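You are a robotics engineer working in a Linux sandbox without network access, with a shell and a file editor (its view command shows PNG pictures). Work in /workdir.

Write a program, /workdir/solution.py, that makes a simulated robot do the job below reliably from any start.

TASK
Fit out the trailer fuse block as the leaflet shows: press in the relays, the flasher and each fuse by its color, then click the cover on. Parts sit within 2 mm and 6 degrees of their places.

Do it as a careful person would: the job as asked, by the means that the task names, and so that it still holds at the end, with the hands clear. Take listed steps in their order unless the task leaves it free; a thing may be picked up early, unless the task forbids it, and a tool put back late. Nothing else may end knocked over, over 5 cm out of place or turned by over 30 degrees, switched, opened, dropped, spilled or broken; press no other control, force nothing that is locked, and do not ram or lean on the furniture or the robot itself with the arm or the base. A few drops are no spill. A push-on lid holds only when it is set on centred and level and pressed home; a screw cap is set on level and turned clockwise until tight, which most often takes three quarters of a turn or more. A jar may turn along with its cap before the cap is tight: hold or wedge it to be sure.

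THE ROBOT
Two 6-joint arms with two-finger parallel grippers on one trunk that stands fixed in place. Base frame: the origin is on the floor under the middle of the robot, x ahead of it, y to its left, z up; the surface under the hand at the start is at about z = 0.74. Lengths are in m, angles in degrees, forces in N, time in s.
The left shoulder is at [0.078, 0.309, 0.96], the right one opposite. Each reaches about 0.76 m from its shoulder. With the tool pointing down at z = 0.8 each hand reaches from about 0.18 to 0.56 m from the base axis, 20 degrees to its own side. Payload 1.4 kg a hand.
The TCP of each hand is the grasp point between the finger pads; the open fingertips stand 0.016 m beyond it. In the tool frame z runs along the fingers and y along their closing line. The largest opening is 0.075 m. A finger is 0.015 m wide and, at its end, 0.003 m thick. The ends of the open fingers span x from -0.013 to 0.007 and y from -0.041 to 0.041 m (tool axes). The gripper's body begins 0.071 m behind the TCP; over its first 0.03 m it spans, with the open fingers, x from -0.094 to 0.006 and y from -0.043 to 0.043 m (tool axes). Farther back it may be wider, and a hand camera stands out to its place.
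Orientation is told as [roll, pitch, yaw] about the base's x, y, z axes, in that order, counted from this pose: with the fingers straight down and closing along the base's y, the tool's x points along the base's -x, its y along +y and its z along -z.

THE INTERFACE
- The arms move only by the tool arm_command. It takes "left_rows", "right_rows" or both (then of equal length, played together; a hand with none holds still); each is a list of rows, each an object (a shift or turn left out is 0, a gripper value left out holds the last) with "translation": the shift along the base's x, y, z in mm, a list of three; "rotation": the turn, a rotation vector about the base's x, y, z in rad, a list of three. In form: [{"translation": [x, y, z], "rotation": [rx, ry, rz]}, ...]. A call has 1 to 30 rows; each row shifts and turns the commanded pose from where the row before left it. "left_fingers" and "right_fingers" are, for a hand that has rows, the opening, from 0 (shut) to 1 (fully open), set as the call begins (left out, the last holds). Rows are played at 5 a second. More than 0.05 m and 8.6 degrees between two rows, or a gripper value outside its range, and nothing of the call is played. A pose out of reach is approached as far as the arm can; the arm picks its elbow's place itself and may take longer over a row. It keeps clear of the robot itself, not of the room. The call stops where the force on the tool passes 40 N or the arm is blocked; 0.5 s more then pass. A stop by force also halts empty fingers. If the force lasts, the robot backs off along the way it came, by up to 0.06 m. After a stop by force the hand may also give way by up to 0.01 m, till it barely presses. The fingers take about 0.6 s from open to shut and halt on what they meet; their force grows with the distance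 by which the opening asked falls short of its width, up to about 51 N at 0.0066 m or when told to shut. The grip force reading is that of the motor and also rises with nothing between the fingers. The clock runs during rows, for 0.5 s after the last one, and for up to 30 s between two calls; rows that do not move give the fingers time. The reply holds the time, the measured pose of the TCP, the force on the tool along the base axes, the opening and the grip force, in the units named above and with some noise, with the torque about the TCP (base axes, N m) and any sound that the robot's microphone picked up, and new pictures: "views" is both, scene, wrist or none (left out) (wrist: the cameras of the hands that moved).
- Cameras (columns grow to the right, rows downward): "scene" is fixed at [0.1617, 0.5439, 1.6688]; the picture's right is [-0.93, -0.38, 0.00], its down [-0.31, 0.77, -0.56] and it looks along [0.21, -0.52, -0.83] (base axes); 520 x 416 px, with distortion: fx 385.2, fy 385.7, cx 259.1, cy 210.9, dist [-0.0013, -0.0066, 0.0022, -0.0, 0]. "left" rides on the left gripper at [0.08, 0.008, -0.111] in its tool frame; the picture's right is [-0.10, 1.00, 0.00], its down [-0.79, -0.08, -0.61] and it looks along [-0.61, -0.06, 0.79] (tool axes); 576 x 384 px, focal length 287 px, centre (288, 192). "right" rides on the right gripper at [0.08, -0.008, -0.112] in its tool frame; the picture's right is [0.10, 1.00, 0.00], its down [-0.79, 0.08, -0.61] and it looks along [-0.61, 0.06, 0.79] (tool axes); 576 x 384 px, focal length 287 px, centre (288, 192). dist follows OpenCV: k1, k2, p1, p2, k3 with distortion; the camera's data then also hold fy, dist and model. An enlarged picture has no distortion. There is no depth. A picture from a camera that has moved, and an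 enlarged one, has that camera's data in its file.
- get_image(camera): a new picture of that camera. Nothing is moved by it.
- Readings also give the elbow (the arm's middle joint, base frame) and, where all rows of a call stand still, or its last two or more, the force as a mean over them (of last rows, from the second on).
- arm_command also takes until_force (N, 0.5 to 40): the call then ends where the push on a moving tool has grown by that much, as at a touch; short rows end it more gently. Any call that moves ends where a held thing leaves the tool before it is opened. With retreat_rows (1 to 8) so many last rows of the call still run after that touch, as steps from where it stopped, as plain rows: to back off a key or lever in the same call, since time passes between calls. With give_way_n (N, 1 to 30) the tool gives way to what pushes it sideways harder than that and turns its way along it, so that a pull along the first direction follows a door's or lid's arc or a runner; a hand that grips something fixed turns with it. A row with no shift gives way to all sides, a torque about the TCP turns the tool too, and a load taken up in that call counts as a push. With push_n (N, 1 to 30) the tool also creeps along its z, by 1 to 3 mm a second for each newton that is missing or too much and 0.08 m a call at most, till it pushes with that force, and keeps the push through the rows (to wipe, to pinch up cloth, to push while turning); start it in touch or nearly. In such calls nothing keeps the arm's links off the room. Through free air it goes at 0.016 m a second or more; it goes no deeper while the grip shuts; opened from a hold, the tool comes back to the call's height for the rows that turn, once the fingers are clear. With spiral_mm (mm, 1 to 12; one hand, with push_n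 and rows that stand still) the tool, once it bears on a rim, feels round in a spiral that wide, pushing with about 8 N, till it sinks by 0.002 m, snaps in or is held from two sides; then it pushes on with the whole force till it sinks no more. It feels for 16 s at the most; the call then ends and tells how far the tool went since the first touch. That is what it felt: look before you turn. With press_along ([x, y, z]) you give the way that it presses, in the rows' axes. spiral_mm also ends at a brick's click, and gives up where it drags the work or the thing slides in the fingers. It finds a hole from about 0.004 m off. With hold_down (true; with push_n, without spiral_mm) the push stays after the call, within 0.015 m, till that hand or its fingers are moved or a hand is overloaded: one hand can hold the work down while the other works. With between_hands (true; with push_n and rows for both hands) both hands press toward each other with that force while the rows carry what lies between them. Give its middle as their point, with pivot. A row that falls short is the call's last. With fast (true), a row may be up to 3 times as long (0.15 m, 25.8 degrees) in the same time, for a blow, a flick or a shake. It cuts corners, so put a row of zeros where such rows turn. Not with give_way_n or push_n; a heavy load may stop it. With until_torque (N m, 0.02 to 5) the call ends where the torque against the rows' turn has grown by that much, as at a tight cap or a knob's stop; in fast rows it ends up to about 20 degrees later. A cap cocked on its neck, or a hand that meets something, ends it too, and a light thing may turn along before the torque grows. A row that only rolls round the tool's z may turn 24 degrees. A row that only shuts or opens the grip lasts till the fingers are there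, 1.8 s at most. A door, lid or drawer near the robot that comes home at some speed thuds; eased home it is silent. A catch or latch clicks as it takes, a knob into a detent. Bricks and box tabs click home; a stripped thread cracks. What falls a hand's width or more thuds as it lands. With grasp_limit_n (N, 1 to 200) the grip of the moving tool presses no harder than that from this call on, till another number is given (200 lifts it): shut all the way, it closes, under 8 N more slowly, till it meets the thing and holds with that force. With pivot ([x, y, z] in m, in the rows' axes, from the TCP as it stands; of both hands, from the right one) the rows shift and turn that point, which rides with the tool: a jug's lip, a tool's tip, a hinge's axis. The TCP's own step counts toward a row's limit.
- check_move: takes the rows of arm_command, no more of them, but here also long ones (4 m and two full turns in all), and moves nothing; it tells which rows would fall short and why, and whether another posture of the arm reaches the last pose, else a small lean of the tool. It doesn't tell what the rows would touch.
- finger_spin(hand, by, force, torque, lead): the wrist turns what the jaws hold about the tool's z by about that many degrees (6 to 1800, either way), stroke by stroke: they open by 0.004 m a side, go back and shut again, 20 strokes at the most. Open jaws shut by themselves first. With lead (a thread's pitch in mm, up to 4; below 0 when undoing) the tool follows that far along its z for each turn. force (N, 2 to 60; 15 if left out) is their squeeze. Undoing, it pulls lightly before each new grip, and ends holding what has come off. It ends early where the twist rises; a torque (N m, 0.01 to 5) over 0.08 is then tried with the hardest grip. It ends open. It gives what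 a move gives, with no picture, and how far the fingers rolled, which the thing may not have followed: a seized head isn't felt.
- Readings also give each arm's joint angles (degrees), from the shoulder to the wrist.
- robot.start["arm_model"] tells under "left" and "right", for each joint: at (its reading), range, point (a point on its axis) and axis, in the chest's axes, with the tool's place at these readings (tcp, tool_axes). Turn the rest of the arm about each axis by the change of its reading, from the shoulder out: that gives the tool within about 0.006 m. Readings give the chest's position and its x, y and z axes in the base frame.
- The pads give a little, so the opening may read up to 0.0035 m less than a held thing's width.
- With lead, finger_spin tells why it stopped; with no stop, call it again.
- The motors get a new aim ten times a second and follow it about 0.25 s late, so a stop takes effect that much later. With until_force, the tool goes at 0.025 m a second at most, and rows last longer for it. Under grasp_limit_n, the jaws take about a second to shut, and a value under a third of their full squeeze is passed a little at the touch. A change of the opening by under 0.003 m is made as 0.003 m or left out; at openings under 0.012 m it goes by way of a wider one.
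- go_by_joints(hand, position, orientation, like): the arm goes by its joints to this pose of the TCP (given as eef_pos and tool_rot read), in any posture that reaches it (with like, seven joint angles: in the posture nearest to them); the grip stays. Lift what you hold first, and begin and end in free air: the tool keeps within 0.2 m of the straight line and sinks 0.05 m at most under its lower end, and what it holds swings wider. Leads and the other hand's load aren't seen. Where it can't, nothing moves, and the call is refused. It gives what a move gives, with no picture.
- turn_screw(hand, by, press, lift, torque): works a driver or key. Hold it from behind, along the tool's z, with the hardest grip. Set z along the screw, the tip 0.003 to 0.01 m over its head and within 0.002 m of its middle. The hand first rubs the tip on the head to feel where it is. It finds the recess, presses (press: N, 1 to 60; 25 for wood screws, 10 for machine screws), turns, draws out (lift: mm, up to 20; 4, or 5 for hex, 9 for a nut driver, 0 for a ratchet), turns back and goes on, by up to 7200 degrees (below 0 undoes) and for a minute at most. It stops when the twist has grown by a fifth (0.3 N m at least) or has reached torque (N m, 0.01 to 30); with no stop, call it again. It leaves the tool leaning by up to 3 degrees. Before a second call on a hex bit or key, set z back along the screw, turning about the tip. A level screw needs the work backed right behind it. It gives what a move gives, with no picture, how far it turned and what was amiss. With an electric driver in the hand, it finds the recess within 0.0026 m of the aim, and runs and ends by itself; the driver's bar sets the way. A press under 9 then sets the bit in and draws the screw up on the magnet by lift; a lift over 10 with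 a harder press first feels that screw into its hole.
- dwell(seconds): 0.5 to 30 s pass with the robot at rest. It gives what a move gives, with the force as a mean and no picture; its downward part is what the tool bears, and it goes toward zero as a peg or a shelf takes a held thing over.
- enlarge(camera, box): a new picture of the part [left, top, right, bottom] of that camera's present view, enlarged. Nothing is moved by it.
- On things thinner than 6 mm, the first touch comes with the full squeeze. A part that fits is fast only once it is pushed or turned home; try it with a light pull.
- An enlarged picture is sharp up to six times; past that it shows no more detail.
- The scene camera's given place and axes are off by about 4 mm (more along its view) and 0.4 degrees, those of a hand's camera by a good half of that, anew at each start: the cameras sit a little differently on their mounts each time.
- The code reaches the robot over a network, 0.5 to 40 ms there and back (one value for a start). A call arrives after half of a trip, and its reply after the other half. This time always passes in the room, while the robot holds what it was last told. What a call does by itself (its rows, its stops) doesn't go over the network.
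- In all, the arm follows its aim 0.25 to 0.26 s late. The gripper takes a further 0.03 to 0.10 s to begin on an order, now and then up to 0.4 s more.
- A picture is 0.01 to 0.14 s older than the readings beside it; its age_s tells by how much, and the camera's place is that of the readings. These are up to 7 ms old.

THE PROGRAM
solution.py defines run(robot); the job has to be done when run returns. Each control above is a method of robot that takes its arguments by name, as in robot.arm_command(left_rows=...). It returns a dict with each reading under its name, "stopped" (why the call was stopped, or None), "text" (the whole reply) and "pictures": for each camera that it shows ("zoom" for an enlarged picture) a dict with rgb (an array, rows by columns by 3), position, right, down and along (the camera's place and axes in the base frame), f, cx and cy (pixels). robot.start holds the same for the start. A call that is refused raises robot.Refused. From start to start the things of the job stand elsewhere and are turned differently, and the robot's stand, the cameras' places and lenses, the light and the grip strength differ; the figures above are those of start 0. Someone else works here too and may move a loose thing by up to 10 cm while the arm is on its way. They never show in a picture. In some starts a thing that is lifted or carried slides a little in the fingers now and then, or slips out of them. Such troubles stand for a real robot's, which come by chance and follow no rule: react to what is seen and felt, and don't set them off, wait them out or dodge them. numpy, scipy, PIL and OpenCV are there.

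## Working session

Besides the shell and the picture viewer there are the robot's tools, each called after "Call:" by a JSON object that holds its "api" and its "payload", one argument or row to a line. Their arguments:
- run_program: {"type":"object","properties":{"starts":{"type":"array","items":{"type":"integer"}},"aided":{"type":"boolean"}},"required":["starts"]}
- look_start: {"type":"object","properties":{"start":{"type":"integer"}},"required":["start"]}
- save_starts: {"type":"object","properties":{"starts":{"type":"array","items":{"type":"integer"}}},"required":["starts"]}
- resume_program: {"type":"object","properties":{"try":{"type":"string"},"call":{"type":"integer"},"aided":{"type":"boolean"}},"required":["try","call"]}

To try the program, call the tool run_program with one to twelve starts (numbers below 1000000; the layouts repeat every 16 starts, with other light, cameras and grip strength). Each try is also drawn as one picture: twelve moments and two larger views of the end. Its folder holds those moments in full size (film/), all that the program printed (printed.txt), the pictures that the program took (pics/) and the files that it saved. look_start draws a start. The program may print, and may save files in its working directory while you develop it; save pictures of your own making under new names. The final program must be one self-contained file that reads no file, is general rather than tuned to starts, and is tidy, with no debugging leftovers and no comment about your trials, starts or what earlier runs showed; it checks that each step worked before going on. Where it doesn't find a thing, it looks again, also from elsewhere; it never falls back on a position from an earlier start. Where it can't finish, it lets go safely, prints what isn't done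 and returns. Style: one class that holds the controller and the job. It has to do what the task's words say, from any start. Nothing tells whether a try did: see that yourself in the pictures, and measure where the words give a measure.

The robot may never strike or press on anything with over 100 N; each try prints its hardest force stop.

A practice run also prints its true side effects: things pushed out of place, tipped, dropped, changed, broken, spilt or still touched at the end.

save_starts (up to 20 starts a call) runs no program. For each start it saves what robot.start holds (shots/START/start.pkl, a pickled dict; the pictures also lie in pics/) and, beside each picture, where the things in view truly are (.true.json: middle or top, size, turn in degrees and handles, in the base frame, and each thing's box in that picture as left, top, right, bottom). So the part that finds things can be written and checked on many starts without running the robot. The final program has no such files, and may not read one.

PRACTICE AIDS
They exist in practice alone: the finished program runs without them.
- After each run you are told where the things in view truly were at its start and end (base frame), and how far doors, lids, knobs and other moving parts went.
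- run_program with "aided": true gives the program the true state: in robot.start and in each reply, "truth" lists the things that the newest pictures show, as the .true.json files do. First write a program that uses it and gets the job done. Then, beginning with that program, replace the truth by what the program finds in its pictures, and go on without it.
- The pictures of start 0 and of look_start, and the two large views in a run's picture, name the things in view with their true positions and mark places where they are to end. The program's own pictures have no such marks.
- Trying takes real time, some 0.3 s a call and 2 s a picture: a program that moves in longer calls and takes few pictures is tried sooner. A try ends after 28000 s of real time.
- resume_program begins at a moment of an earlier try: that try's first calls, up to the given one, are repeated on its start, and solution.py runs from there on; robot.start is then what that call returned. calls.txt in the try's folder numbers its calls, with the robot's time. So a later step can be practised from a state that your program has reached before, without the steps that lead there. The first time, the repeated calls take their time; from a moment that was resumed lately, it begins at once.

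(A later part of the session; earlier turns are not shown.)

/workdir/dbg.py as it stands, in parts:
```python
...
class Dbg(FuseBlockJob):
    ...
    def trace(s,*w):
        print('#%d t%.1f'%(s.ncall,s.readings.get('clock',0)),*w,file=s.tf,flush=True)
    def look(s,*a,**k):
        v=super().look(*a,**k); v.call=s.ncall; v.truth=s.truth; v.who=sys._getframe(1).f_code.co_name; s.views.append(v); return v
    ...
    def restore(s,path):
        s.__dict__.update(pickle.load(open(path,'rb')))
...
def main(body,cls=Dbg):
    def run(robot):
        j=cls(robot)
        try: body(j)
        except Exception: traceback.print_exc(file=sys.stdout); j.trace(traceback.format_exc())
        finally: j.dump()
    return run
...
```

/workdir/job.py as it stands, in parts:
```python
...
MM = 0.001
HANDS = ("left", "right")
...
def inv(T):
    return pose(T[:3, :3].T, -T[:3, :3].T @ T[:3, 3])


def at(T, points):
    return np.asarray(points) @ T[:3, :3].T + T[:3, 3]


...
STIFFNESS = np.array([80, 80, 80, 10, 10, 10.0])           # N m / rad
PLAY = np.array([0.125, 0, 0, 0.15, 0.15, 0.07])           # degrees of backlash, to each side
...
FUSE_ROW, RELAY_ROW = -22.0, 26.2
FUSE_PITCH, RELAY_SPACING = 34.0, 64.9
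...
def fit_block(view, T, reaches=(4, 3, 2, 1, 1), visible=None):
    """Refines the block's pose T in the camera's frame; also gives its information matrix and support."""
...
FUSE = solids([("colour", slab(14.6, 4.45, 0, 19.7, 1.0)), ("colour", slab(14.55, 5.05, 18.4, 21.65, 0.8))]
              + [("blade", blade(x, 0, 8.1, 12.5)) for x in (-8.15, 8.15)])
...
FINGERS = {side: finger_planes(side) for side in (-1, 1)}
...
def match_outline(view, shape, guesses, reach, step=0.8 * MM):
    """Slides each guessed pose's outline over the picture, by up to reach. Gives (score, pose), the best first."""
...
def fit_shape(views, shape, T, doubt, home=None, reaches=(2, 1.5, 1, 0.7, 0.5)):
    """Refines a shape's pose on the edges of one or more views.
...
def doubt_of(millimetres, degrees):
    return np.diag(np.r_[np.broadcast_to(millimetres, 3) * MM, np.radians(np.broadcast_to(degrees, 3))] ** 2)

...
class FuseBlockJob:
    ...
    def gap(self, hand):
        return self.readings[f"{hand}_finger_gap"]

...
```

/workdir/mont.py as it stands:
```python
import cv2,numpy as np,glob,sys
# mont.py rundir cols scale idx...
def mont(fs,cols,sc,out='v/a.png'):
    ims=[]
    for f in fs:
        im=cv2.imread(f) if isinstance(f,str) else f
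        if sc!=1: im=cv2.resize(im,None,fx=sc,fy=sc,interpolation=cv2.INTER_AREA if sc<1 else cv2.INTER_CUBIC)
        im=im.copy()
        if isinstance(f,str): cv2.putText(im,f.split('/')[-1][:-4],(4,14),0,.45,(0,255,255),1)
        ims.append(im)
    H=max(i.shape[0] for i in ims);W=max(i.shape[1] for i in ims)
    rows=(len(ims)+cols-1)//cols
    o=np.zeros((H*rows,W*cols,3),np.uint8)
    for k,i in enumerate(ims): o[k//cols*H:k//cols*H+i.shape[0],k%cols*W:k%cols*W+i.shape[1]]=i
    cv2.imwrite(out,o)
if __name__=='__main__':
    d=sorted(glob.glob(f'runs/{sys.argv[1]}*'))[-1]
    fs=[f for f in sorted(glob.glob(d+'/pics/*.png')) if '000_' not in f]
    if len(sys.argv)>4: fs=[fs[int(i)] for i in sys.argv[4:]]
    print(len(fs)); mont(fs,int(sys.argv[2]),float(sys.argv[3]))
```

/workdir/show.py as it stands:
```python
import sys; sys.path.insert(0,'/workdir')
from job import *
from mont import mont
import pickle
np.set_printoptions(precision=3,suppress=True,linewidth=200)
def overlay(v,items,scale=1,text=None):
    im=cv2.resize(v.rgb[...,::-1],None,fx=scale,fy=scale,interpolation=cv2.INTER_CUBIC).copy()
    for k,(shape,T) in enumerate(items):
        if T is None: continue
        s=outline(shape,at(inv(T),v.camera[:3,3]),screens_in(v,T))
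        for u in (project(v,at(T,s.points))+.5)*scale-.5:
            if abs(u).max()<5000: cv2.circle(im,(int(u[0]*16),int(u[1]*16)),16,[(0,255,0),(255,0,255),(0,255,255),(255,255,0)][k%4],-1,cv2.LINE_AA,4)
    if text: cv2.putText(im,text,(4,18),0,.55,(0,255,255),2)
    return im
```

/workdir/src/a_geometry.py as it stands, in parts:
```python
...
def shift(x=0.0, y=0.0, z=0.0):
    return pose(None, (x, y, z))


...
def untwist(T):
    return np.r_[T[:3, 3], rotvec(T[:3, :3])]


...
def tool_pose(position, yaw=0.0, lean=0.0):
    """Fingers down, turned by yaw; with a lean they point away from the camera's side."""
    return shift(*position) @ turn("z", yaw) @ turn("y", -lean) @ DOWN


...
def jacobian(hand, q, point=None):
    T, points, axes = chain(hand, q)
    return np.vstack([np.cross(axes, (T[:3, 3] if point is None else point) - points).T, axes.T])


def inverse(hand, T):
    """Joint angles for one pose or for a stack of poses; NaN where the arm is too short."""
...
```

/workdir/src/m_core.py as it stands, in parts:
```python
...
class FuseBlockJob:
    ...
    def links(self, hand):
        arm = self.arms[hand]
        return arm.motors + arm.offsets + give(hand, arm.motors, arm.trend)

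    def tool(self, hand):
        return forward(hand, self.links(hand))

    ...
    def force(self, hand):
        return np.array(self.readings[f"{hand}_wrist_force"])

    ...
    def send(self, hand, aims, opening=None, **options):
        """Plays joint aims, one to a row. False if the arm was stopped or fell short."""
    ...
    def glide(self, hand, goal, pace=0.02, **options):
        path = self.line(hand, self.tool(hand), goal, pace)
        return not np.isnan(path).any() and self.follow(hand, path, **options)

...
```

```bash
cd /workdir; tail -n +13 runs/009_start14/trace.txt | cut -c1-260;  tail -n +15 runs/009_start3/trace.txt | head -20| cut -c1-260; python3 - <<'E'
from show import *
V=[v for v in pickle.load(open('runs/009_start14/views.pkl','rb')) if v.who=='body']
W=[v for v in pickle.load(open('runs/009_start3/views.pkl','rb')) if v.who=='body']
mont([overlay(v,[]) for v in W+V[:10]],4,.7)
E
```

```text
#36 t39.1 calibrated [ 0.3916 -0.2307  0.7776 -1.2197] rms 1.8355575314092452 [(array([ 1.53, -0.66,  0.39,  0.31,  4.26, -2.99]), array([-0.5, -0.6, -0.2])), (array([-1.49, -1.08,  0.43,  1.06, -2.95,  0.16]), array([-0.1, -0.4,  4.5]))]
#36 t39.1 calibrated [ 0.3913 -0.2295  0.7778 -1.0008] rms 1.8453280754313657 [(array([ 1.58, -0.5 ,  0.55,  0.09,  4.43, -2.81]), array([ 0.5,  0.8, -2.1])), (array([-1.27, -1.09,  0.42,  1.09, -2.95,  0.16]), array([-0.1, -0.4,  4.5]))]
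#36 t39.1 learn left True [284, 255, 207, 251, 276, 244, 247, 241, 297, 293, 294]
#37 t45.3 CHECKPOINT cal
#40 t49.0 fit 0.6073201900545192 [-0.001   0.004  -0.003   0.0338  0.0083 -0.0105]
#41 t50.2 stopped right None clock: 50.2
left_eef_pos: [0.269, 0.2411, 0.9531]
left_tool_rot: [-4.7, 0.9, 4.9]
left_wrist_force: [1.8, -0.7, 0.7]
left_ft_torque: [0.03, -0.03, 0.0]
left_finger_gap: 0.0749
left_grasp_force: 0.1
left_joint angles: [9.3, -2.8, 0.0, 113.7, 68.8, 85.3, 14.2]
left_elbow: [0.0671, 0.2988, 1.224]
right_eef_pos: [0.2625, -0.0496, 0.7989]
right_tool_rot: [-2.0, -16.3, 1.4]
right_wrist_force: [-1.0, -1.2, 9.6]
right_ft_torque: [0.04, 0.03, 0.02]
right_finger_gap: 0.0246
right_grasp_force: 0.1
right_joint angles: [52.3, 21.8, 0.0, 121.7, 27.6, 103.8, 50.1]
right_elbow: [0.1321, -0.2071, 1.2049]
right hand out of reach, approached as far as the arm can: row 3 (row 3: the arm would meet the robot's body; short by 0.004 m and 0.0 degrees)
right joints allow a turn about the tool's z of: [60.0, -110.0]
chest position: [-0.0003, -0.0, 0.9599]
chest axes: [[1.0, 0.0, 0.0001], [0.0, 1.0, 0.0], [-0.0001, 0.0, 1.0]]
#41 t50.2 settle [  7.27  10.78 -21.63   2.9   -1.39  -0.76]
#43 t51.6 stopped right None clock: 51.6
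left_eef_pos: [0.2689, 0.2411, 0.9531]
left_tool_rot: [-4.7, 0.9, 4.9]
left_wrist_force: [1.7, -0.8, 1.0]
left_ft_torque: [0.04, -0.06, 0.0]
left_finger_gap: 0.0749
left_grasp_force: 0.1
left_joint angles: [9.3, -2.8, 0.0, 113.7, 68.8, 85.3, 14.2]
left_elbow: [0.0671, 0.2988, 1.224]
right_eef_pos: [0.2622, -0.048, 0.7988]
right_tool_rot: [-1.6, -16.2, 1.4]
right_wrist_force: [-0.5, -3.7, 11.2]
right_ft_torque: [0.04, 0.07, 0.03]
right_finger_gap: 0.0246
right_grasp_force: 0.1
right_joint angles: [52.4, 21.8, 0.0, 121.7, 27.4, 103.6, 50.1]
right_elbow: [0.1319, -0.2061, 1.2051]
right hand out of reach, approached as far as the arm can: row 1 (row 1: the arm would meet the robot's body; short by 0.016 m and 1.0 degrees)
right joints allow a turn about the tool's z of: [60.0, -120.0]
chest position: [-0.0003, -0.0, 0.9599]
chest axes: [[1.0, 0.0, 0.0001], [0.0, 1.0, 0.0], [-0.0001, 0.0, 1.0]]
#45 t53.3 closed p  lag [0.05 0.19 0.1  0.39 0.46 0.08] tau [ 0.12 -0.35 -0.42 -0.19 -0.1   0.07] F [0.  0.7 0.7] gap 0.0 46.0 []
#46 t54.1 closed p  lag [ 0.    0.03 -0.04  0.04  0.03  0.01] tau [ 0.2   0.04  0.2   0.12 -0.1   0.01] F [-0.9 -0.1  0.1] gap 0.0 45.6 []
#47 t55.8 lifted p  lag [ 0.11 -0.91 -1.31  1.24 -0.05  0.18] tau [-0.06  0.22  0.09 -0.11  0.01  0.02] F [ 0.3  0.1 -1. ] gap 0.0 46.1 []
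#48 t55.8 fit 0.08704914505913935 [-0.0031  0.0038 -0.0041  0.0007 -0.0011  0.0047] [0.0011 0.0003 0.0016 0.0162 0.0502 0.0155]
#50 t59.1 left view 0.22 -90 30
#51 t61.8 stopped left None clock: 61.8
left_eef_pos: [0.3965, -0.0979, 0.9138]
left_tool_rot: [-9.4, -26.3, -66.7]
left_wrist_force: [-3.6, 3.4, -0.6]
left_ft_torque: [0.02, -0.01, 0.04]
left_finger_gap: 0.0749
left_grasp_force: 0.0
left_joint angles: [45.7, 49.1, 0.0, 51.0, 58.3, 72.0, -19.8]
left_elbow: [0.213, 0.1431, 1.1331]
left hand out of reach, approached as far as the arm can: row 11 (row 11: the arm would meet the other arm; short by 0.02 m and 4.0 degrees)
right_eef_pos: [0.3695, -0.2188, 0.8411]
right_tool_rot: [-4.1, -14.9, 1.5]
right_wrist_force: [-1.0, -0.2, 1.4]
right_ft_torque: [-0.01, 0.02, -0.03]
right_finger_gap: 0.0
right_grasp_force: 45.7
right_joint angles: [16.8, 15.3, 0.0, 119.5, 31.9, 97.9, 14.8]
right_elbow: [0.1462, -0.274, 1.215]
left joints allow a turn about the tool's z of: [10.0, 0.0]
chest position: [-0.0002, -0.0, 0.9599]
chest axes: [[1.0, 0.0, 0.0], [0.0, 1.0, 0.0], [0.0, 0.0, 1.0]]
#51 t61.8 CHECKPOINT over
#52 t61.8 block 279 [-0.0001  0.0008 -0.0009  0.0028  0.0045  0.0011]
#52 t61.8 settle [ 4.78 -1.01  0.42 -0.04 -0.44 -0.12]
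#53 t62.7   steps [-0.4   0.52 -0.78  0.    0.    0.  ] moved [-0.36  1.1  -0.68 -0.    0.03  0.01] lag [-0.55  0.82 -1.2   0.   -0.03 -0.01]
#53 t62.7 settle [ 2.51  0.56  3.44  0.09 -0.83  0.26]
#54 t63.4   steps [ 0.   -0.74  0.    0.    0.    0.  ] moved [ 0.   -0.6  -0.12  0.11 -0.01  0.03] lag [-0.   -1.54  0.12 -0.11  0.01 -0.03]
#54 t63.4 settle [ 0.38 -0.09 -0.16 -0.08 -0.25  0.28]
#55 t63.4 block 271 [ 0.0005 -0.0006  0.0012  0.     -0.002  -0.0032]
#55 t63.4 settle [ 0.95 -0.6   0.95 -0.08 -0.36  0.1 ]
#56 t64.4   steps [ 0.   -0.28  0.    0.    0.   -0.78] moved [ 0.01 -0.46  0.05 -0.06  0.01 -0.4 ] lag [-0.01 -1.27 -0.05  0.06 -0.01 -1.01]
#56 t64.4 settle [-0.28 -0.62 -1.29 -0.1   0.08 -0.3 ]
#57 t65.2   steps [ 0.    0.15  0.    0.    0.   -0.43] moved [-0.    0.2  -0.03 -0.03  0.01 -0.44] lag [ 0.    1.12  0.03  0.03 -0.01 -0.77]
#57 t65.2 settle [-0.01 -0.09 -0.36  0.04 -0.07 -0.72]
#59 t65.2 dq [ 0.      0.1143  0.1139 -0.2281 -0.      0.    ]
#60 t66.0 part [-3.9  -0.83  9.41 -0.21  0.79  0.7 ]
#60 t66.0 push1 p  lag [-0.01  1.06  0.68 -0.85  0.03 -0.03] tau [ 0.04 -0.15 -0.24 -0.12 -0.   -0.  ] F [0.4 0.2 0.3] gap 0.0 45.8 []
#61 t66.7 part [-2.73 -0.59  7.81 -0.18  0.6   0.65]
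#61 t66.7 push2 p  lag [-0.01  1.06  0.78 -0.75 -0.   -0.08] tau [ 0.17 -0.5  -0.38 -0.01 -0.06  0.  ] F [-0.1  0.5  1.7] gap 0.0 46.3 []
#62 t67.5 part [-3.48 -0.68  4.95 -0.21  0.74  0.65]
#62 t67.5 push3 p  lag [-0.03  0.94  0.7  -0.71  0.01 -0.1 ] tau [ 0.14 -0.54 -0.3   0.08 -0.05  0.03] F [-0.5  0.4  2. ] gap 0.0 46.0 []
#65 t68.2 part [-2.96 -0.45  2.92 -0.18  0.65  0.65]
#65 t68.2 push4 p  lag [-0.04  0.91  0.73 -0.6   0.   -0.11] tau [ 0.06 -0.21 -0.04  0.12 -0.02 -0.03] F [-0.4  0.   1. ] gap 0.0 45.5 []
#66 t69.0 part [-2.54 -0.6   1.41 -0.18  0.6   0.65]
#66 t69.0 push5 p  lag [-0.    0.93  0.82 -0.67 -0.   -0.07] tau [ 0.03 -0.37 -0.32 -0.02  0.01 -0.02] F [0.2 0.1 1.3] gap 0.0 46.0 []
#67 t69.7 part [-3.01 -0.64 -1.3  -0.2   0.69  0.65]
#67 t69.7 push6 p  lag [-0.01  0.82  0.78 -0.61  0.01 -0.08] tau [ 0.43 -0.46 -0.78 -0.37 -0.16  0.07] F [1.1 1.7 0.9] gap 0.0 45.9 []
#70 t70.5 part [-3.2  -0.8  -3.   -0.19  0.69  0.65]
#70 t70.5 push7 p  lag [ 0.    0.87  0.78 -0.66  0.01 -0.07] tau [ 0.   -0.24 -0.16  0.04 -0.   -0.01] F [0. 0. 1.] gap 0.0 45.6 []
#71 t71.2 part [-3.24 -0.61 -3.89 -0.18  0.64  0.65]
#71 t71.2 push8 p  lag [-0.03  1.03  0.85 -0.85  0.   -0.1 ] tau [ 0.26 -0.44 -0.45 -0.12 -0.12  0.04] F [0.2 0.9 1.3] gap 0.0 45.6 []
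#72 t72.0 part [-3.7  -0.86 -6.38 -0.19  0.69  0.65]
#72 t72.0 push9 p  lag [-0.01  0.98  0.77 -0.77  0.01 -0.08] tau [ 0.17 -0.26 -0.12  0.05 -0.06  0.03] F [-0.4  0.5  1. ] gap 0.0 46.2 []
#75 t72.8 part [-3.88 -0.96 -8.41 -0.19  0.64  0.65]
#75 t72.8 push10 p  lag [-0.02  1.03  0.68 -0.67 -0.   -0.08] tau [-0.02 -0.55 -0.45 -0.03  0.04 -0.01] F [0.2 0.  1.9] gap 0.0 46.4 []
#76 t73.5 part [ -3.53  -1.05 -10.76  -0.19   0.69   0.65]
#76 t73.5 push11 p  lag [ 0.02  0.84  0.83 -0.68  0.02 -0.04] tau [ 0.24 -0.52 -0.45 -0.06 -0.07  0.02] F [0.1 0.8 1.7] gap 0.0 46.4 []
#77 t74.3 part [ -3.13  -0.79 -11.47  -0.18   0.59   0.65]
#77 t74.3 push12 p  lag [-0.01  0.98  0.98 -0.87 -0.   -0.07] tau [ 0.44 -0.44 -0.68 -0.31 -0.23  0.1 ] F [0.8 1.7 0.9] gap 0.0 46.3 []
#80 t75.1 part [ -3.9   -1.03 -13.34  -0.18   0.64   0.65]
#80 t75.1 push13 p  lag [ 0.    1.06  0.89 -0.91  0.01 -0.07] tau [ 0.11 -0.22 -0.15  0.01 -0.05 -0.  ] F [-0.1  0.3  0.8] gap 0.0 45.9 []
#81 t75.8 part [ -4.17  -1.17 -16.1   -0.19   0.68   0.65]
#81 t75.8 push14 p  lag [ 0.01  0.91  0.85 -0.78  0.01 -0.06] tau [ 0.07 -0.36 -0.43 -0.11 -0.01 -0.02] F [0.6 0.3 1.1] gap 0.0 45.8 []
#82 t76.5 part [ -4.69  -1.17 -17.49  -0.19   0.68   0.65]
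#82 t76.5 push15 p  lag [-0.02  1.04  0.83 -0.88  0.01 -0.08] tau [ 0.1  -0.64 -0.53 -0.06 -0.08  0.03] F [0.2 0.4 2.1] gap 0.0 45.6 []
#84 t76.5 clock: 76.5
left_eef_pos: [0.3981, -0.0994, 0.9155]
left_tool_rot: [-9.1, -26.8, -67.3]
left_wrist_force: [-3.8, 2.0, -0.2]
left_ft_torque: [0.02, 0.03, 0.04]
left_finger_gap: 0.0749
left_grasp_force: 0.2
left_joint angles: [45.7, 49.2, 0.0, 50.4, 58.3, 71.9, -20.2]
left_elbow: [0.214, 0.1429, 1.1319]
right_eef_pos: [0.3702, -0.2226, 0.8103]
right_tool_rot: [-4.4, -14.7, 1.7]
right_wrist_force: [0.2, 0.4, 2.1]
right_ft_torque: [0.04, 0.05, -0.01]
right_finger_gap: 0.0
right_grasp_force: 45.6
right_joint angles: [16.2, 19.3, 0.0, 122.4, 25.1, 97.9, 14.1]
right_elbow: [0.1631, -0.2699, 1.209]
right joints allow a turn about the tool's z of: [110.0, 0.0]
chest position: [-0.0002, -0.0, 0.9599]
chest axes: [[1.0, 0.0, 0.0], [0.0, 1.0, 0.0], [0.0, 0.0, 1.0]]
#36 t40.4 learn left True [243, 269, 206, 275, 290, 263, 232, 246, 305, 307, 283]
#37 t46.3 CHECKPOINT cal
#40 t50.6 fit 0.48210608192791066 [ 0.0035 -0.0032  0.002   0.0174 -0.0082  0.0172]
#41 t52.0 settle [ 3.17  3.55  3.13  0.58 -0.99  0.27]
#42 t52.7   steps [ 0.    0.   -0.73  0.    0.   -0.22] moved [ 0.11 -0.08 -0.8  -0.4   0.08 -0.01] lag [-0.11  0.08 -1.03  0.4  -0.08 -0.84]
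#42 t52.7 settle [-2.09 -1.71 -0.4  -0.28 -0.08  0.27]
#43 t53.4   steps [0.   0.   0.   0.65 0.   0.2 ] moved [ 0.08 -0.01 -0.17  0.27 -0.02  0.04] lag [-0.08  0.01  0.17  1.23  0.02  0.78]
#43 t53.4 settle [-1.69 -2.17 -0.98 -0.24 -0.16  0.27]
#44 t54.3   steps [ 0.    0.    0.33  0.    0.   -0.5 ] moved [ 0.   -0.02  0.66  0.71 -0.01 -0.07] lag [-0.    0.02  0.77 -0.71  0.01 -1.05]
#44 t54.3 settle [ 3.46  3.31  1.49  0.74 -1.08  0.19]
#45 t55.0 closed p  lag [ 0.07  0.01 -0.02  0.59  0.28  0.02] tau [-0.16  0.2   0.2   0.05  0.05 -0.  ] F [ 0.1 -0.5 -0.5] gap 0.0082 52.7 []
#46 t55.7 closed p  lag [-0.01  0.02  0.03  0.04  0.08 -0.  ] tau [-0.24  0.14  0.15  0.06  0.16 -0.03] F [ 0.3 -0.6 -0.3] gap 0.0082 52.8 []
#47 t57.5 lifted p  lag [ 0.06 -1.58 -1.15  1.12  0.01 -0.  ] tau [ 0.    0.64  0.47  0.05 -0.01 -0.  ] F [-0.1 -0.1 -1.8] gap 0.0082 52.7 []
#48 t57.5 fit 0.44683330511788755 [ 0.001  -0.0008  0.0011  0.0185  0.0069  0.005 ] [0.001  0.0002 0.0009 0.011  0.0212 0.0159]
#50 t60.8 left view 0.36 -60 30
#50 t60.8 Traceback (most recent call last):
  File "/workdir/dbg.py", line 38, in run
    try: body(j)
         ~~~~^^^
  File "solution.py", line 36, in body
```

View /workdir/v/a.png

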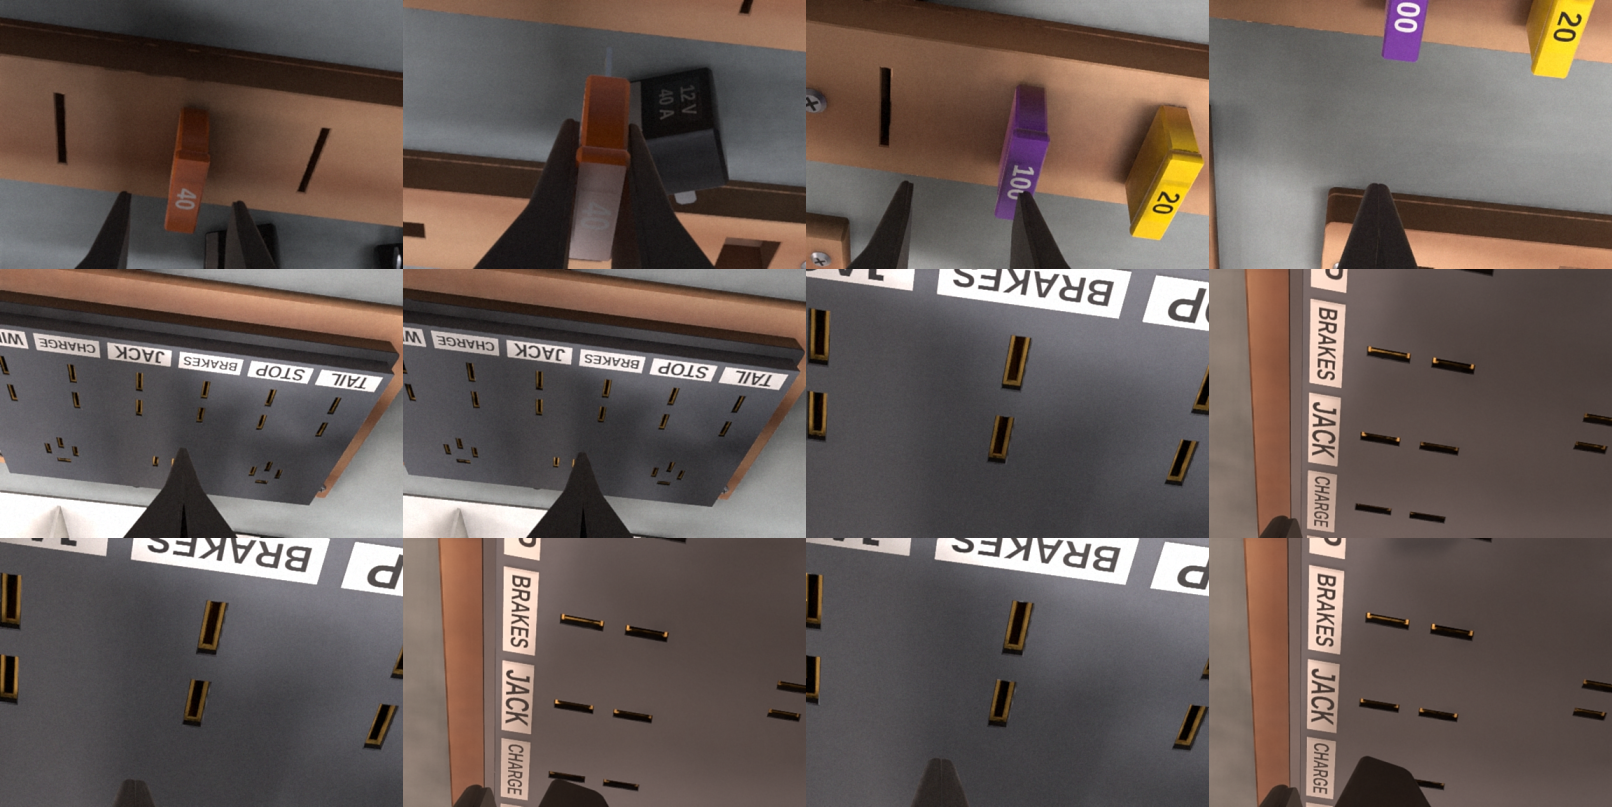

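```bash
cd /workdir; cat >> dbg.py <<'E'
def scr(j,v):
    v.screens=[(j.tool(h)@shift(y=s*j.gap(h)/2),FINGERS[s]) for h in HANDS for s in(-1,1)]; return v
def mmdeg(T): return (untwist(T)*np.r_[[1000]*3,[57.3]*3]).round(2)
def st(j,h,tag):
    a=j.arms[h]; r=j.readings
    W=np.r_[j.force(h),r[h+'_ft_torque']]
    j.trace(tag,'lag',(a.aim-a.motors).round(2) if a.aim is not None else None,'tau',(jacobian(h,a.motors).T@W).round(2),'F',W[:3],'gap',j.gap(h),[l for l in r['text'].split('\n') if not l.startswith(('left_','right_','chest','clock')) and 'joints allow' not in l])
E
cat > solution.py <<'E'
import sys; sys.path.insert(0,'/workdir')
from dbg import *
h='right'
def step(j,goal,learn=True,least=.07):
    a=j.arms[h]; d=inverse(h,goal)-j.links(h); way=np.sign(d)*(abs(d)>least)
    slack=PLAY*(way-a.trend)*abs(way)*[1,0,0,0,.5,1]
    aim=np.where(way!=0,a.motors+d+slack+np.where(way>0,*a.friction[::-1]),a.aim)
    m0=a.motors; ok=j.send(h,[aim])
    if learn and ok:
        for k in np.flatnonzero((a.motors-m0)*way>.12):
            s=int(way[k]>0); a.friction[s,k]+=.5*(aim[k]-a.motors[k]-a.friction[s,k])
    return ok
def body(j):
    j.restore('/workdir/runs/009_start3/state_end.pkl'); a=j.arms[h]
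    held=inv(tool_pose((0,0,.0235),0,15)@shift(x=.002))
    vs=[]
    S=j.block@shift(FUSE_ROW*MM,.5*FUSE_PITCH*MM,0)
    v=scr(j,j.look(h,at(j.tool(h)@held,[0,0,.004]),4))
    f=match_outline(v,FUSE,[j.tool(h)@held],.006)
    fit=fit_shape([v],FUSE,f[0][1],doubt_of((2,.5,2),(1,1.5,1))); j.trace('fit',fit.quality,mmdeg(inv(j.tool(h)@held)@fit.pose),np.sqrt(np.diag(fit.spread)))
    held=inv(j.tool(h))@fit.pose
    def see():
        v=scr(j,j.look(h,at(j.block,[-.022,.017,0]),1.7)); b=fit_block(v,inv(v.camera)@j.block); B=v.camera@b.pose
        j.trace('block',b.support,mmdeg(inv(j.block)@B)); j.block=B
        return j.block@shift(FUSE_ROW*MM,.5*FUSE_PITCH*MM,0)
    def tip(S): return mmdeg(inv(S)@j.tool(h)@held@shift(z=-.0125))
    for dx,dy in((0,6),(0,0)):
        j.glide(h,S@shift(dx*MM,dy*MM,.0125+.022)@inv(held),.01)
        for z in(16,11,7,4,2):
            if z in(16,7,2): S=see()
            step(j,S@shift(dx*MM,dy*MM,.0125+z*MM)@inv(held)); j.trace('tip',z,tip(S),a.friction.round(2).tolist())
        S=see(); j.trace('tip',tip(S)); scr(j,j.look(h,S[:3,3],5))
        q0=j.links(h); m0=a.aim
        dq=np.degrees(np.linalg.solve(jacobian(h,q0),np.r_[0,0,-MM,0,0,0]))
        j.trace('dq',dq,'JT',jacobian(h,q0,at(j.tool(h)@held,[0,0,-.0125]))[2])
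        for k in range(1,11 if dy else 14):
            ok=j.send(h,[m0+dq*3*k]*2)
            j.trace('tip',tip(S)); st(j,h,'push%d'%k)
            if k%3==0 or not ok: scr(j,j.look(h,S[:3,3],5))
            if not ok: break
        S2=see(); j.trace('tip seen',tip(S2))
run=main(body)
E
```

```text
(no output)
```

Call:
{"api": "resume_program", "payload": {
  "try": "009_start3",
  "call": 50,
  "aided": true
}}

```text
start 3: the program ran to its end; ended at 93 s after 55 calls; force stops 0; side effects: fuse jack is still touched; picture: runs/010_start3/film.png
truly, at the start (base frame, m): maxi fuse middle [0.382, -0.115, 0.744], turned -8.0 degrees; maxi fuse middle [0.257, 0.098, 0.744], turned 33.0 degrees; maxi fuse middle [0.254, -0.113, 0.744], turned -154.0 degrees; maxi fuse middle [0.315, -0.021, 0.763], turned -90.0 degrees; maxi fuse middle [0.235, -0.041, 0.744], turned -65.0 degrees; maxi fuse middle [0.289, -0.264, 0.744], turned -60.0 degrees; cube relay middle [0.37, 0.074, 0.754], turned -163.0 degrees; cube relay middle [0.383, 0.012, 0.754], turned 22.0 degrees; flasher can middle [0.479, -0.034, 0.755], turned -22.0 degrees; fuse cover middle [0.364, -0.535, 0.776], turned 104.0 degrees; fuse leaflet middle [0.665, -0.033, 0.873], turned -96.0 degrees
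truly, at the end (base frame, m): maxi fuse middle [0.382, -0.115, 0.744], turned -8.0 degrees; maxi fuse middle [0.257, 0.098, 0.744], turned 33.0 degrees; maxi fuse middle [0.254, -0.113, 0.744], turned -154.0 degrees; maxi fuse middle [0.427, -0.263, 0.781], turned -90.0 degrees; maxi fuse middle [0.235, -0.041, 0.744], turned -65.0 degrees; maxi fuse middle [0.289, -0.264, 0.744], turned -60.0 degrees; cube relay middle [0.37, 0.074, 0.754], turned -163.0 degrees; cube relay middle [0.383, 0.012, 0.754], turned 22.0 degrees; flasher can middle [0.479, -0.034, 0.755], turned -22.0 degrees; fuse cover middle [0.364, -0.535, 0.776], turned 104.0 degrees; fuse leaflet middle [0.665, -0.033, 0.873], turned -96.0 degrees; motor leaflet middle [0.666, -0.5, 0.873], turned 90.0 degrees
real 100 s
```

```bash
cd /workdir; cat runs/010_start3/trace.txt | cut -c1-230; python3 - <<'E'
from show import *
V=[v for v in pickle.load(open('runs/010_start3/views.pkl','rb')) if v.who=='body']
mont([overlay(v,[]) for v in V],4,.7)
E
```

```text
#1 t60.8 fit 0.5738886122531789 [ 2.34 -0.74  2.91 -0.29 -0.14  0.16] [0.0013 0.0002 0.0014 0.0087 0.0226 0.0158]
#3 t61.9 block 269 [-0.09 -0.16  0.11  0.08  0.17  0.04]
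#4 t62.7 tip 16 [-0.64  7.25 14.4   0.15  0.57  0.36] [[-0.5, -1.4, -1.07, -1.08, -0.8, -0.79], [0.5, 1.12, 1.2, 1.0, 0.8, 0.68]]
#5 t63.4 tip 11 [-0.57  5.69 10.89 -0.03  0.42  0.07] [[-0.48, -1.4, -1.07, -1.37, -0.8, -0.79], [0.5, 1.12, 1.41, 1.0, 0.75, 0.68]]
#6 t63.4 block 260 [-0.17 -0.6  -0.81  0.07  0.08 -0.15]
#7 t64.2 tip 7 [-2.43  4.9   4.89 -0.24  0.34  0.08] [[-0.48, -1.4, -1.07, -1.31, -0.8, -0.79], [0.5, 1.08, 1.21, 1.0, 0.75, 0.68]]
#8 t64.9 tip 4 [ 1.48  4.82  3.08 -0.12 -0.02  0.01] [[-0.48, -1.4, -0.93, -1.27, -0.77, -0.79], [0.5, 0.91, 1.21, 1.0, 0.75, 0.68]]
#9 t64.9 block 253 [ 0.94  0.04  0.14 -0.06 -0.04  0.06]
#10 t65.7 tip 2 [ 2.57  6.42  2.63  0.25 -0.37  0.07] [[-0.48, -1.4, -0.93, -1.15, -0.77, -0.79], [0.55, 0.91, 1.21, 1.0, 0.75, 0.68]]
#11 t65.7 block 255 [-0.85  0.37 -0.34 -0.    0.08  0.07]
#11 t65.7 tip [ 3.45  6.07  2.95  0.25 -0.44  0.01]
#12 t65.7 dq [ 0.      0.1209  0.0834 -0.2044  0.      0.    ] JT [ 0.     -0.353  -0.2343 -0.0242 -0.0008  0.0003]
#13 t66.8 tip [ 3.45  6.03  2.85  0.24 -0.44  0.06]
#13 t66.8 push1 lag [ 0.6   0.99  1.69 -1.63 -0.46  0.85] tau [-0.23 -2.79 -2.02 -0.23  0.12 -0.06] F [ 0.9 -0.6  8. ] gap 0.0079 []
#14 t67.7 tip [ 3.36  6.11  2.62  0.25 -0.49  0.01]
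#14 t67.7 push2 lag [ 0.58  1.38  1.83 -2.11 -0.47  0.79] tau [-0.29 -3.32 -2.46 -0.33  0.11 -0.04] F [ 1.2 -0.7  9.4] gap 0.0079 []
#15 t68.6 tip [ 3.25  6.1   2.52  0.25 -0.59  0.01]
#15 t68.6 push3 lag [ 0.58  1.84  1.9  -2.53 -0.48  0.78] tau [-0.4  -4.11 -2.89 -0.28  0.15 -0.05] F [ 1.  -1.  11.9] gap 0.0079 []
#17 t69.5 tip [ 3.4   6.11  2.21  0.26 -0.69  0.01]
#17 t69.5 push4 lag [ 0.58  2.22  2.02 -2.94 -0.49  0.78] tau [-0.48 -4.78 -3.27 -0.28  0.2  -0.08] F [ 0.8 -1.3 13.9] gap 0.0079 []
#18 t70.5 tip [ 3.64  6.18  2.18  0.26 -0.74  0.01]
#18 t70.5 push5 lag [ 0.57  2.57  2.27 -3.49 -0.49  0.78] tau [-0.14 -5.02 -3.36 -0.21  0.07 -0.09] F [ 0.5 -0.5 14.8] gap 0.0079 []
#19 t71.4 tip [ 3.48  6.49  1.9   0.26 -0.74  0.06]
#19 t71.4 push6 lag [ 0.52  2.92  2.46 -4.03 -0.49  0.78] tau [-0.7  -5.56 -3.32  0.07  0.28 -0.08] F [-0.7 -2.  16.9] gap 0.0079 []
#21 t72.3 tip [ 3.51  6.49  1.86  0.26 -0.79  0.06]
#21 t72.3 push7 lag [ 0.52  3.31  2.65 -4.56 -0.5   0.77] tau [-0.25 -5.94 -3.27  0.31  0.05  0.02] F [-1.9 -0.8 18.5] gap 0.0079 []
#22 t73.3 tip [ 3.85  6.57  1.73  0.27 -0.84  0.06]
#22 t73.3 push8 lag [ 0.51  3.64  2.92 -5.1  -0.5   0.77] tau [-0.47 -6.33 -3.51  0.34  0.15 -0.05] F [-1.8 -1.5 19.8] gap 0.0079 []
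#23 t74.2 tip [ 3.39  6.57  1.56  0.27 -0.99  0.06]
#23 t74.2 push9 lag [ 0.5   4.18  2.82 -5.4  -0.51  0.76] tau [-0.75 -6.61 -3.63  0.39  0.31 -0.14] F [-1.9 -2.4 20.8] gap 0.0079 []
#25 t75.1 tip [ 4.38  6.68  1.43  0.34 -1.19  0.07]
#25 t75.1 push10 lag [ 0.52  4.52  3.05 -5.76 -0.47  0.78] tau [-0.38 -7.36 -4.15  0.28  0.13 -0.09] F [-2.  -1.4 22.8] gap 0.0082 []
#26 t75.1 block 254 [ 0.15  0.31 -1.44  0.02  0.08  0.04]
#26 t75.1 tip seen [ 4.24  6.38  2.84  0.32 -1.26  0.04]
#28 t76.5 block 269 [-0.04 -0.83  2.46  0.03 -0.15 -0.08]
#29 t77.4 tip 16 [ 0.33 -0.13 16.46  0.04  0.05 -0.12] [[-0.48, -1.4, -0.93, -1.25, -0.77, -0.83], [0.55, 0.89, 1.3, 1.0, 0.75, 0.68]]
#30 t78.2 tip 11 [-0.59 -0.35 10.66  0.03  0.29 -0.12] [[-0.48, -1.4, -0.93, -1.4, -0.77, -0.83], [0.55, 0.8, 1.4, 1.0, 0.75, 0.68]]
#31 t78.2 block 257 [-0.38  0.02 -1.16  0.03  0.11 -0.05]
#32 t79.0 tip 7 [-0.01 -0.39  6.98 -0.    0.08 -0.08] [[-0.48, -1.4, -0.93, -1.46, -0.77, -0.83], [0.55, 0.78, 1.44, 1.0, 0.75, 0.68]]
#33 t79.7 tip 4 [-0.02 -0.38  4.25  0.   -0.03 -0.08] [[-0.48, -1.4, -0.93, -1.46, -0.77, -0.83], [0.55, 0.81, 1.42, 1.0, 0.75, 0.68]]
#34 t79.7 block 248 [ 0.21  0.12  0.15 -0.   -0.08  0.02]
#35 t80.5 tip 2 [0.26 0.41 1.99 0.   0.05 0.  ] [[-0.48, -1.4, -0.93, -1.52, -0.77, -0.83], [0.52, 0.76, 1.42, 1.0, 0.75, 0.68]]
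#36 t80.5 block 248 [-0.08  0.82 -0.04 -0.    0.04  0.08]
#36 t80.5 tip [ 0.37 -0.38  2.01  0.01  0.01 -0.07]
#37 t80.5 dq [ 0.      0.1221  0.0829 -0.2049  0.      0.    ] JT [ 0.     -0.3491 -0.2312 -0.0219 -0.0004  0.0002]
#38 t81.6 tip [-0.59  0.14 -1.04  0.    0.11  0.03]
#38 t81.6 push1 lag [ 0.4   0.78  1.45 -1.62 -0.03 -0.93] tau [-0.03 -0.51 -0.36 -0.    0.04  0.01] F [0.2 0.  1.6] gap 0.0079 []
#39 t82.5 tip [-0.39  0.4  -3.71  0.02  0.11  0.08]
#39 t82.5 push2 lag [ 0.37  0.78  1.55 -1.72 -0.13 -0.91] tau [-0.53 -0.3  -0.39 -0.14  0.26 -0.04] F [ 0.9 -1.3  0.7] gap 0.0079 []
#40 t83.4 tip [-0.68  0.28 -7.19  0.02  0.01  0.08]
#40 t83.4 push3 lag [ 0.38  0.84  1.3  -1.43 -0.13 -0.9 ] tau [-0.18 -0.43 -0.14  0.1   0.08  0.03] F [-0.4 -0.4  1.5] gap 0.0079 []
#42 t84.3 tip [-0.58  0.26 -8.5  -0.02 -0.09  0.07]
#42 t84.3 push4 lag [ 0.35  1.1   1.34 -1.64 -0.19 -0.92] tau [-0.2  -1.19 -0.54  0.12  0.07 -0.01] F [-0.7 -0.6  3.8] gap 0.0079 []
#43 t85.3 tip [-0.56  0.08 -8.6  -0.07 -0.09  0.06]
#43 t85.3 push5 lag [ 0.35  1.45  1.59 -2.23 -0.24 -0.92] tau [-0.21 -2.14 -1.09  0.07  0.06  0.01] F [-1.  -0.6  6.5] gap 0.0079 []
#44 t86.2 tip [-0.52  0.37 -8.98 -0.08 -0.09  0.16]
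#44 t86.2 push6 lag [ 0.3   1.75  1.83 -2.78 -0.24 -0.87] tau [-0.5  -2.8  -1.38  0.13  0.12  0.01] F [-1.4 -1.4  8.6] gap 0.0079 []
#46 t87.1 tip [-0.88  0.42 -9.23 -0.08 -0.04  0.11]
#46 t87.1 push7 lag [ 0.3   2.11  2.02 -3.38 -0.24 -0.93] tau [-0.11 -3.81 -2.25 -0.13  0.01  0.03] F [-0.8 -0.3 11.1] gap 0.0079 []
#47 t88.0 tip [-0.55  0.45 -9.36 -0.07 -0.09  0.11]
#47 t88.0 push8 lag [ 0.3   2.44  2.29 -3.93 -0.24 -0.92] tau [-0.46 -4.24 -1.99  0.28  0.14  0.04] F [-2.5 -1.3 13.2] gap 0.0079 []
#48 t89.0 tip [-0.54  0.45 -9.46 -0.07 -0.09  0.11]
#48 t89.0 push9 lag [ 0.3   2.79  2.53 -4.52 -0.24 -0.92] tau [-0.34 -4.6  -2.27  0.21  0.14 -0.02] F [-2.4 -1.1 14.1] gap 0.0079 []
#50 t89.9 tip [-0.31  0.47 -9.54 -0.07 -0.14  0.11]
#50 t89.9 push10 lag [ 0.3   3.15  2.77 -5.07 -0.24 -0.92] tau [-0.48 -5.46 -2.51  0.41  0.15  0.02] F [-3.4 -1.5 17.1] gap 0.0079 []
#51 t90.8 tip [-0.4   0.36 -9.81 -0.08 -0.19  0.16]
#51 t90.8 push11 lag [ 0.3   3.54  2.9  -5.53 -0.25 -0.87] tau [-0.4  -6.42 -2.78  0.59  0.1   0.03] F [-4.7 -1.4 20.3] gap 0.0079 []
#52 t91.7 tip [-0.38  0.11 -9.91 -0.17 -0.2   0.13]
#52 t91.7 push12 lag [ 0.29  3.89  3.15 -6.14 -0.35 -0.88] tau [-0.39 -7.05 -3.17  0.55  0.09  0.03] F [-4.8 -1.4 22.1] gap 0.0079 []
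#54 t92.7 tip [ -0.31   0.12 -10.24  -0.18  -0.2    0.18]
#54 t92.7 push13 lag [ 0.29  4.2   3.39 -6.69 -0.34 -0.83] tau [ 0.01 -7.01 -2.91  0.72 -0.07  0.06] F [-5.7 -0.4 22.3] gap 0.0079 []
#55 t92.7 block 235 [ 0.33  0.25 -1.75  0.1   0.07  0.1 ]
#55 t92.7 tip seen [-0.6  -0.1  -8.55 -0.27 -0.27  0.08]
```

View /workdir/v/a.png

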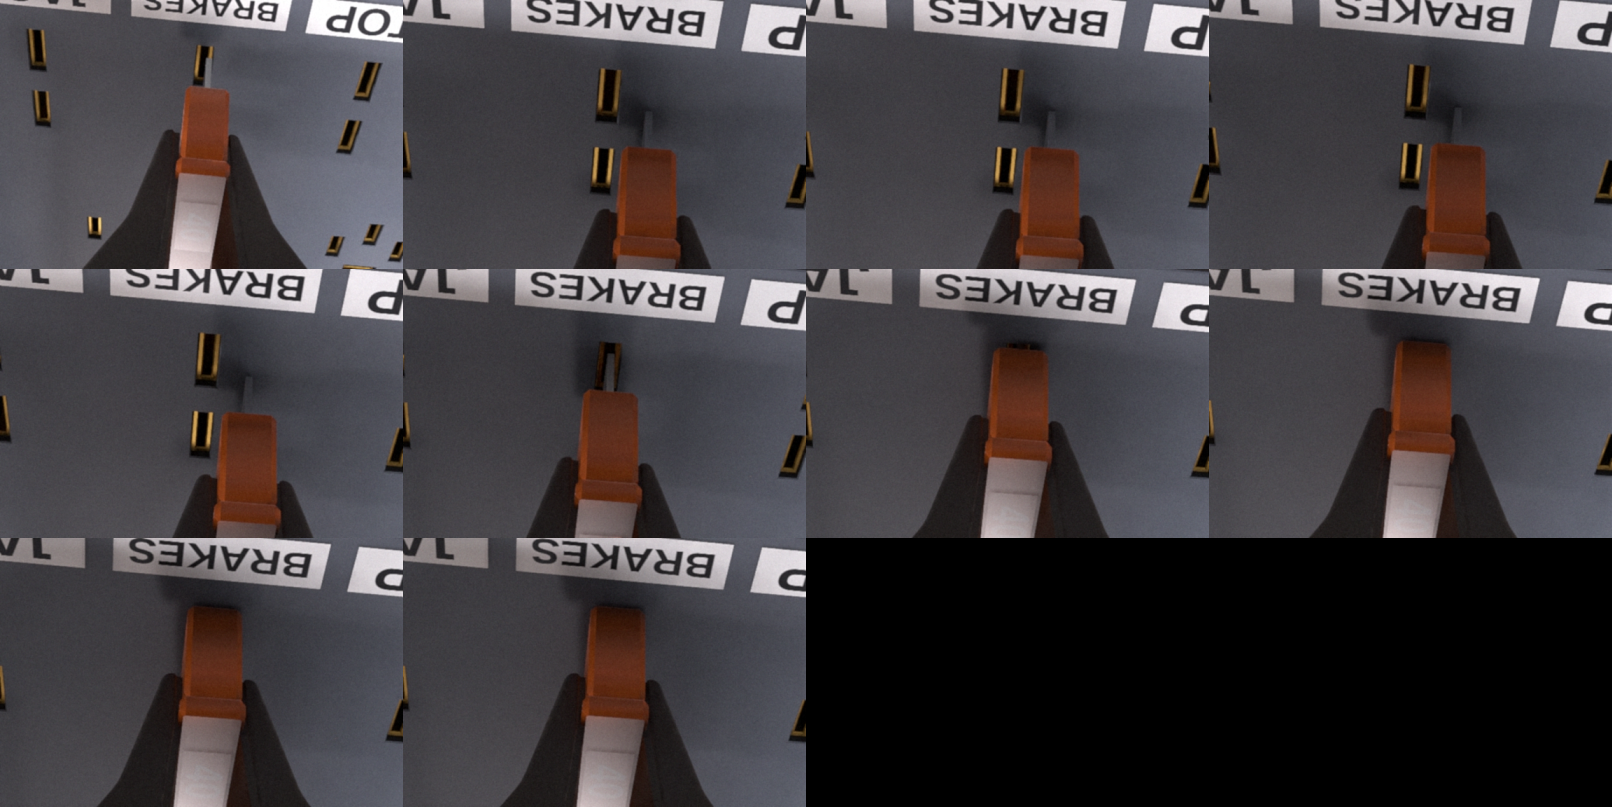

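```bash
cd /workdir; tail -3 runs/010_start3/calls.txt | cut -c1-200; cat > solution.py <<'E'
import sys; sys.path.insert(0,'/workdir')
from dbg import *
h='right'
def step(j,goal,learn=True,least=.07):
    a=j.arms[h]; d=inverse(h,goal)-j.links(h); way=np.sign(d)*(abs(d)>least)
    slack=PLAY*(way-a.trend)*abs(way)*[1,0,0,0,.5,1]
    aim=np.where(way!=0,a.motors+d+slack+np.where(way>0,*a.friction[::-1]),a.aim)
    m0=a.motors; ok=j.send(h,[aim])
    if learn and ok:
        for k in np.flatnonzero((a.motors-m0)*way>.12):
            s=int(way[k]>0); a.friction[s,k]+=.5*(aim[k]-a.motors[k]-a.friction[s,k])
    return ok
def body(j):
    j.restore('/workdir/runs/010_start3/state_end.pkl'); a=j.arms[h]
    held=inv(tool_pose((0,0,.0235),0,15)@shift(x=.002))
    def see():
        v=scr(j,j.look(h,at(j.block,[-.022,.017,0]),1.7)); b=fit_block(v,inv(v.camera)@j.block); B=v.camera@b.pose
        j.block=B
        return j.block@shift(FUSE_ROW*MM,.5*FUSE_PITCH*MM,0)
    S=see(); held=inv(j.tool(h))@S
    def tip(S): return mmdeg(inv(S)@j.tool(h)@held@shift(z=-.0125))
    def push(F):
        J=jacobian(h,a.motors,at(j.tool(h)@held,[0,0,-.0125]))
        dq=np.degrees(np.linalg.solve(J,np.r_[0,0,-MM,0,0,0]))*np.sign(F)
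        return j.send(h,[a.motors+np.degrees(-J[2]*F/STIFFNESS)+np.clip(abs(dq)/.01,0,1)*np.where(dq>0,*a.friction[::-1])]*2)
    for F in(22,28,34,37,10,0,-2,-4,-7,-10,-14,-18,-24):
        ok=push(F); S=see(); j.trace('F',F,'tip',tip(S)); st(j,h,'   ')
        if F in(37,0): scr(j,j.look(h,S[:3,3],6))
        if tip(S)[2]>-6: break
    for dx,dy in((0,1.),(0,-1.6),(0,2.2),(1.5,0),(-2.2,0),(3,0),(-3.5,0)):
        j.glide(h,shift(z=.02)@j.tool(h),.008)
        j.glide(h,S@shift(dx*MM,dy*MM,.0125+.019)@inv(held),.01)
        for z in(12,7,3,1):
            if z in(12,7,3): S=see()
            step(j,S@shift(dx*MM,dy*MM,.0125+z*MM)@inv(held))
        S=see(); j.trace('TRIAL',dx,dy,'tip',tip(S)); scr(j,j.look(h,S[:3,3],6))
        q0=j.links(h); m0=a.aim
        dq=np.degrees(np.linalg.solve(jacobian(h,q0),np.r_[0,0,-MM,0,0,0]))
        for k in range(1,5):
            ok=j.send(h,[m0+dq*3*k]*2)
            j.trace('tip',tip(S)); st(j,h,'   ')
            if tip(S)[2]<-4: break
        scr(j,j.look(h,S[:3,3],6))
run=main(body)
E
```

```text
103 91.7 s enlarge
104 92.7 s arm_command
105 92.7 s enlarge
```

Call:
{"api": "resume_program", "payload": {
  "try": "010_start3",
  "call": 105,
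  "aided": true
}}

```text
start 3: the program ran to its end; ended at 158 s after 126 calls; force stops 1, the hardest at 41 N; side effects: fuse jack is still touched; picture: runs/011_start3/film.png
truly, at the start (base frame, m): maxi fuse middle [0.382, -0.115, 0.744], turned -8.0 degrees; maxi fuse middle [0.257, 0.098, 0.744], turned 33.0 degrees; maxi fuse middle [0.254, -0.113, 0.744], turned -154.0 degrees; maxi fuse middle [0.315, -0.021, 0.763], turned -90.0 degrees; maxi fuse middle [0.235, -0.041, 0.744], turned -65.0 degrees; maxi fuse middle [0.289, -0.264, 0.744], turned -60.0 degrees; cube relay middle [0.37, 0.074, 0.754], turned -163.0 degrees; cube relay middle [0.383, 0.012, 0.754], turned 22.0 degrees; flasher can middle [0.479, -0.034, 0.755], turned -22.0 degrees; fuse cover middle [0.364, -0.535, 0.776], turned 104.0 degrees; fuse leaflet middle [0.665, -0.033, 0.873], turned -96.0 degrees
truly, at the end (base frame, m): maxi fuse middle [0.382, -0.115, 0.744], turned -8.0 degrees; maxi fuse middle [0.257, 0.098, 0.744], turned 33.0 degrees; maxi fuse middle [0.422, -0.262, 0.793], turned -90.0 degrees; maxi fuse middle [0.235, -0.041, 0.744], turned -65.0 degrees; cube relay middle [0.37, 0.074, 0.754], turned -163.0 degrees; cube relay middle [0.383, 0.012, 0.754], turned 22.0 degrees; flasher can middle [0.479, -0.034, 0.755], turned -22.0 degrees; fuse cover middle [0.364, -0.535, 0.776], turned 104.0 degrees; fuse leaflet middle [0.665, -0.033, 0.873], turned -96.0 degrees; motor leaflet middle [0.666, -0.5, 0.873], turned 90.0 degrees
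real 205 s
```

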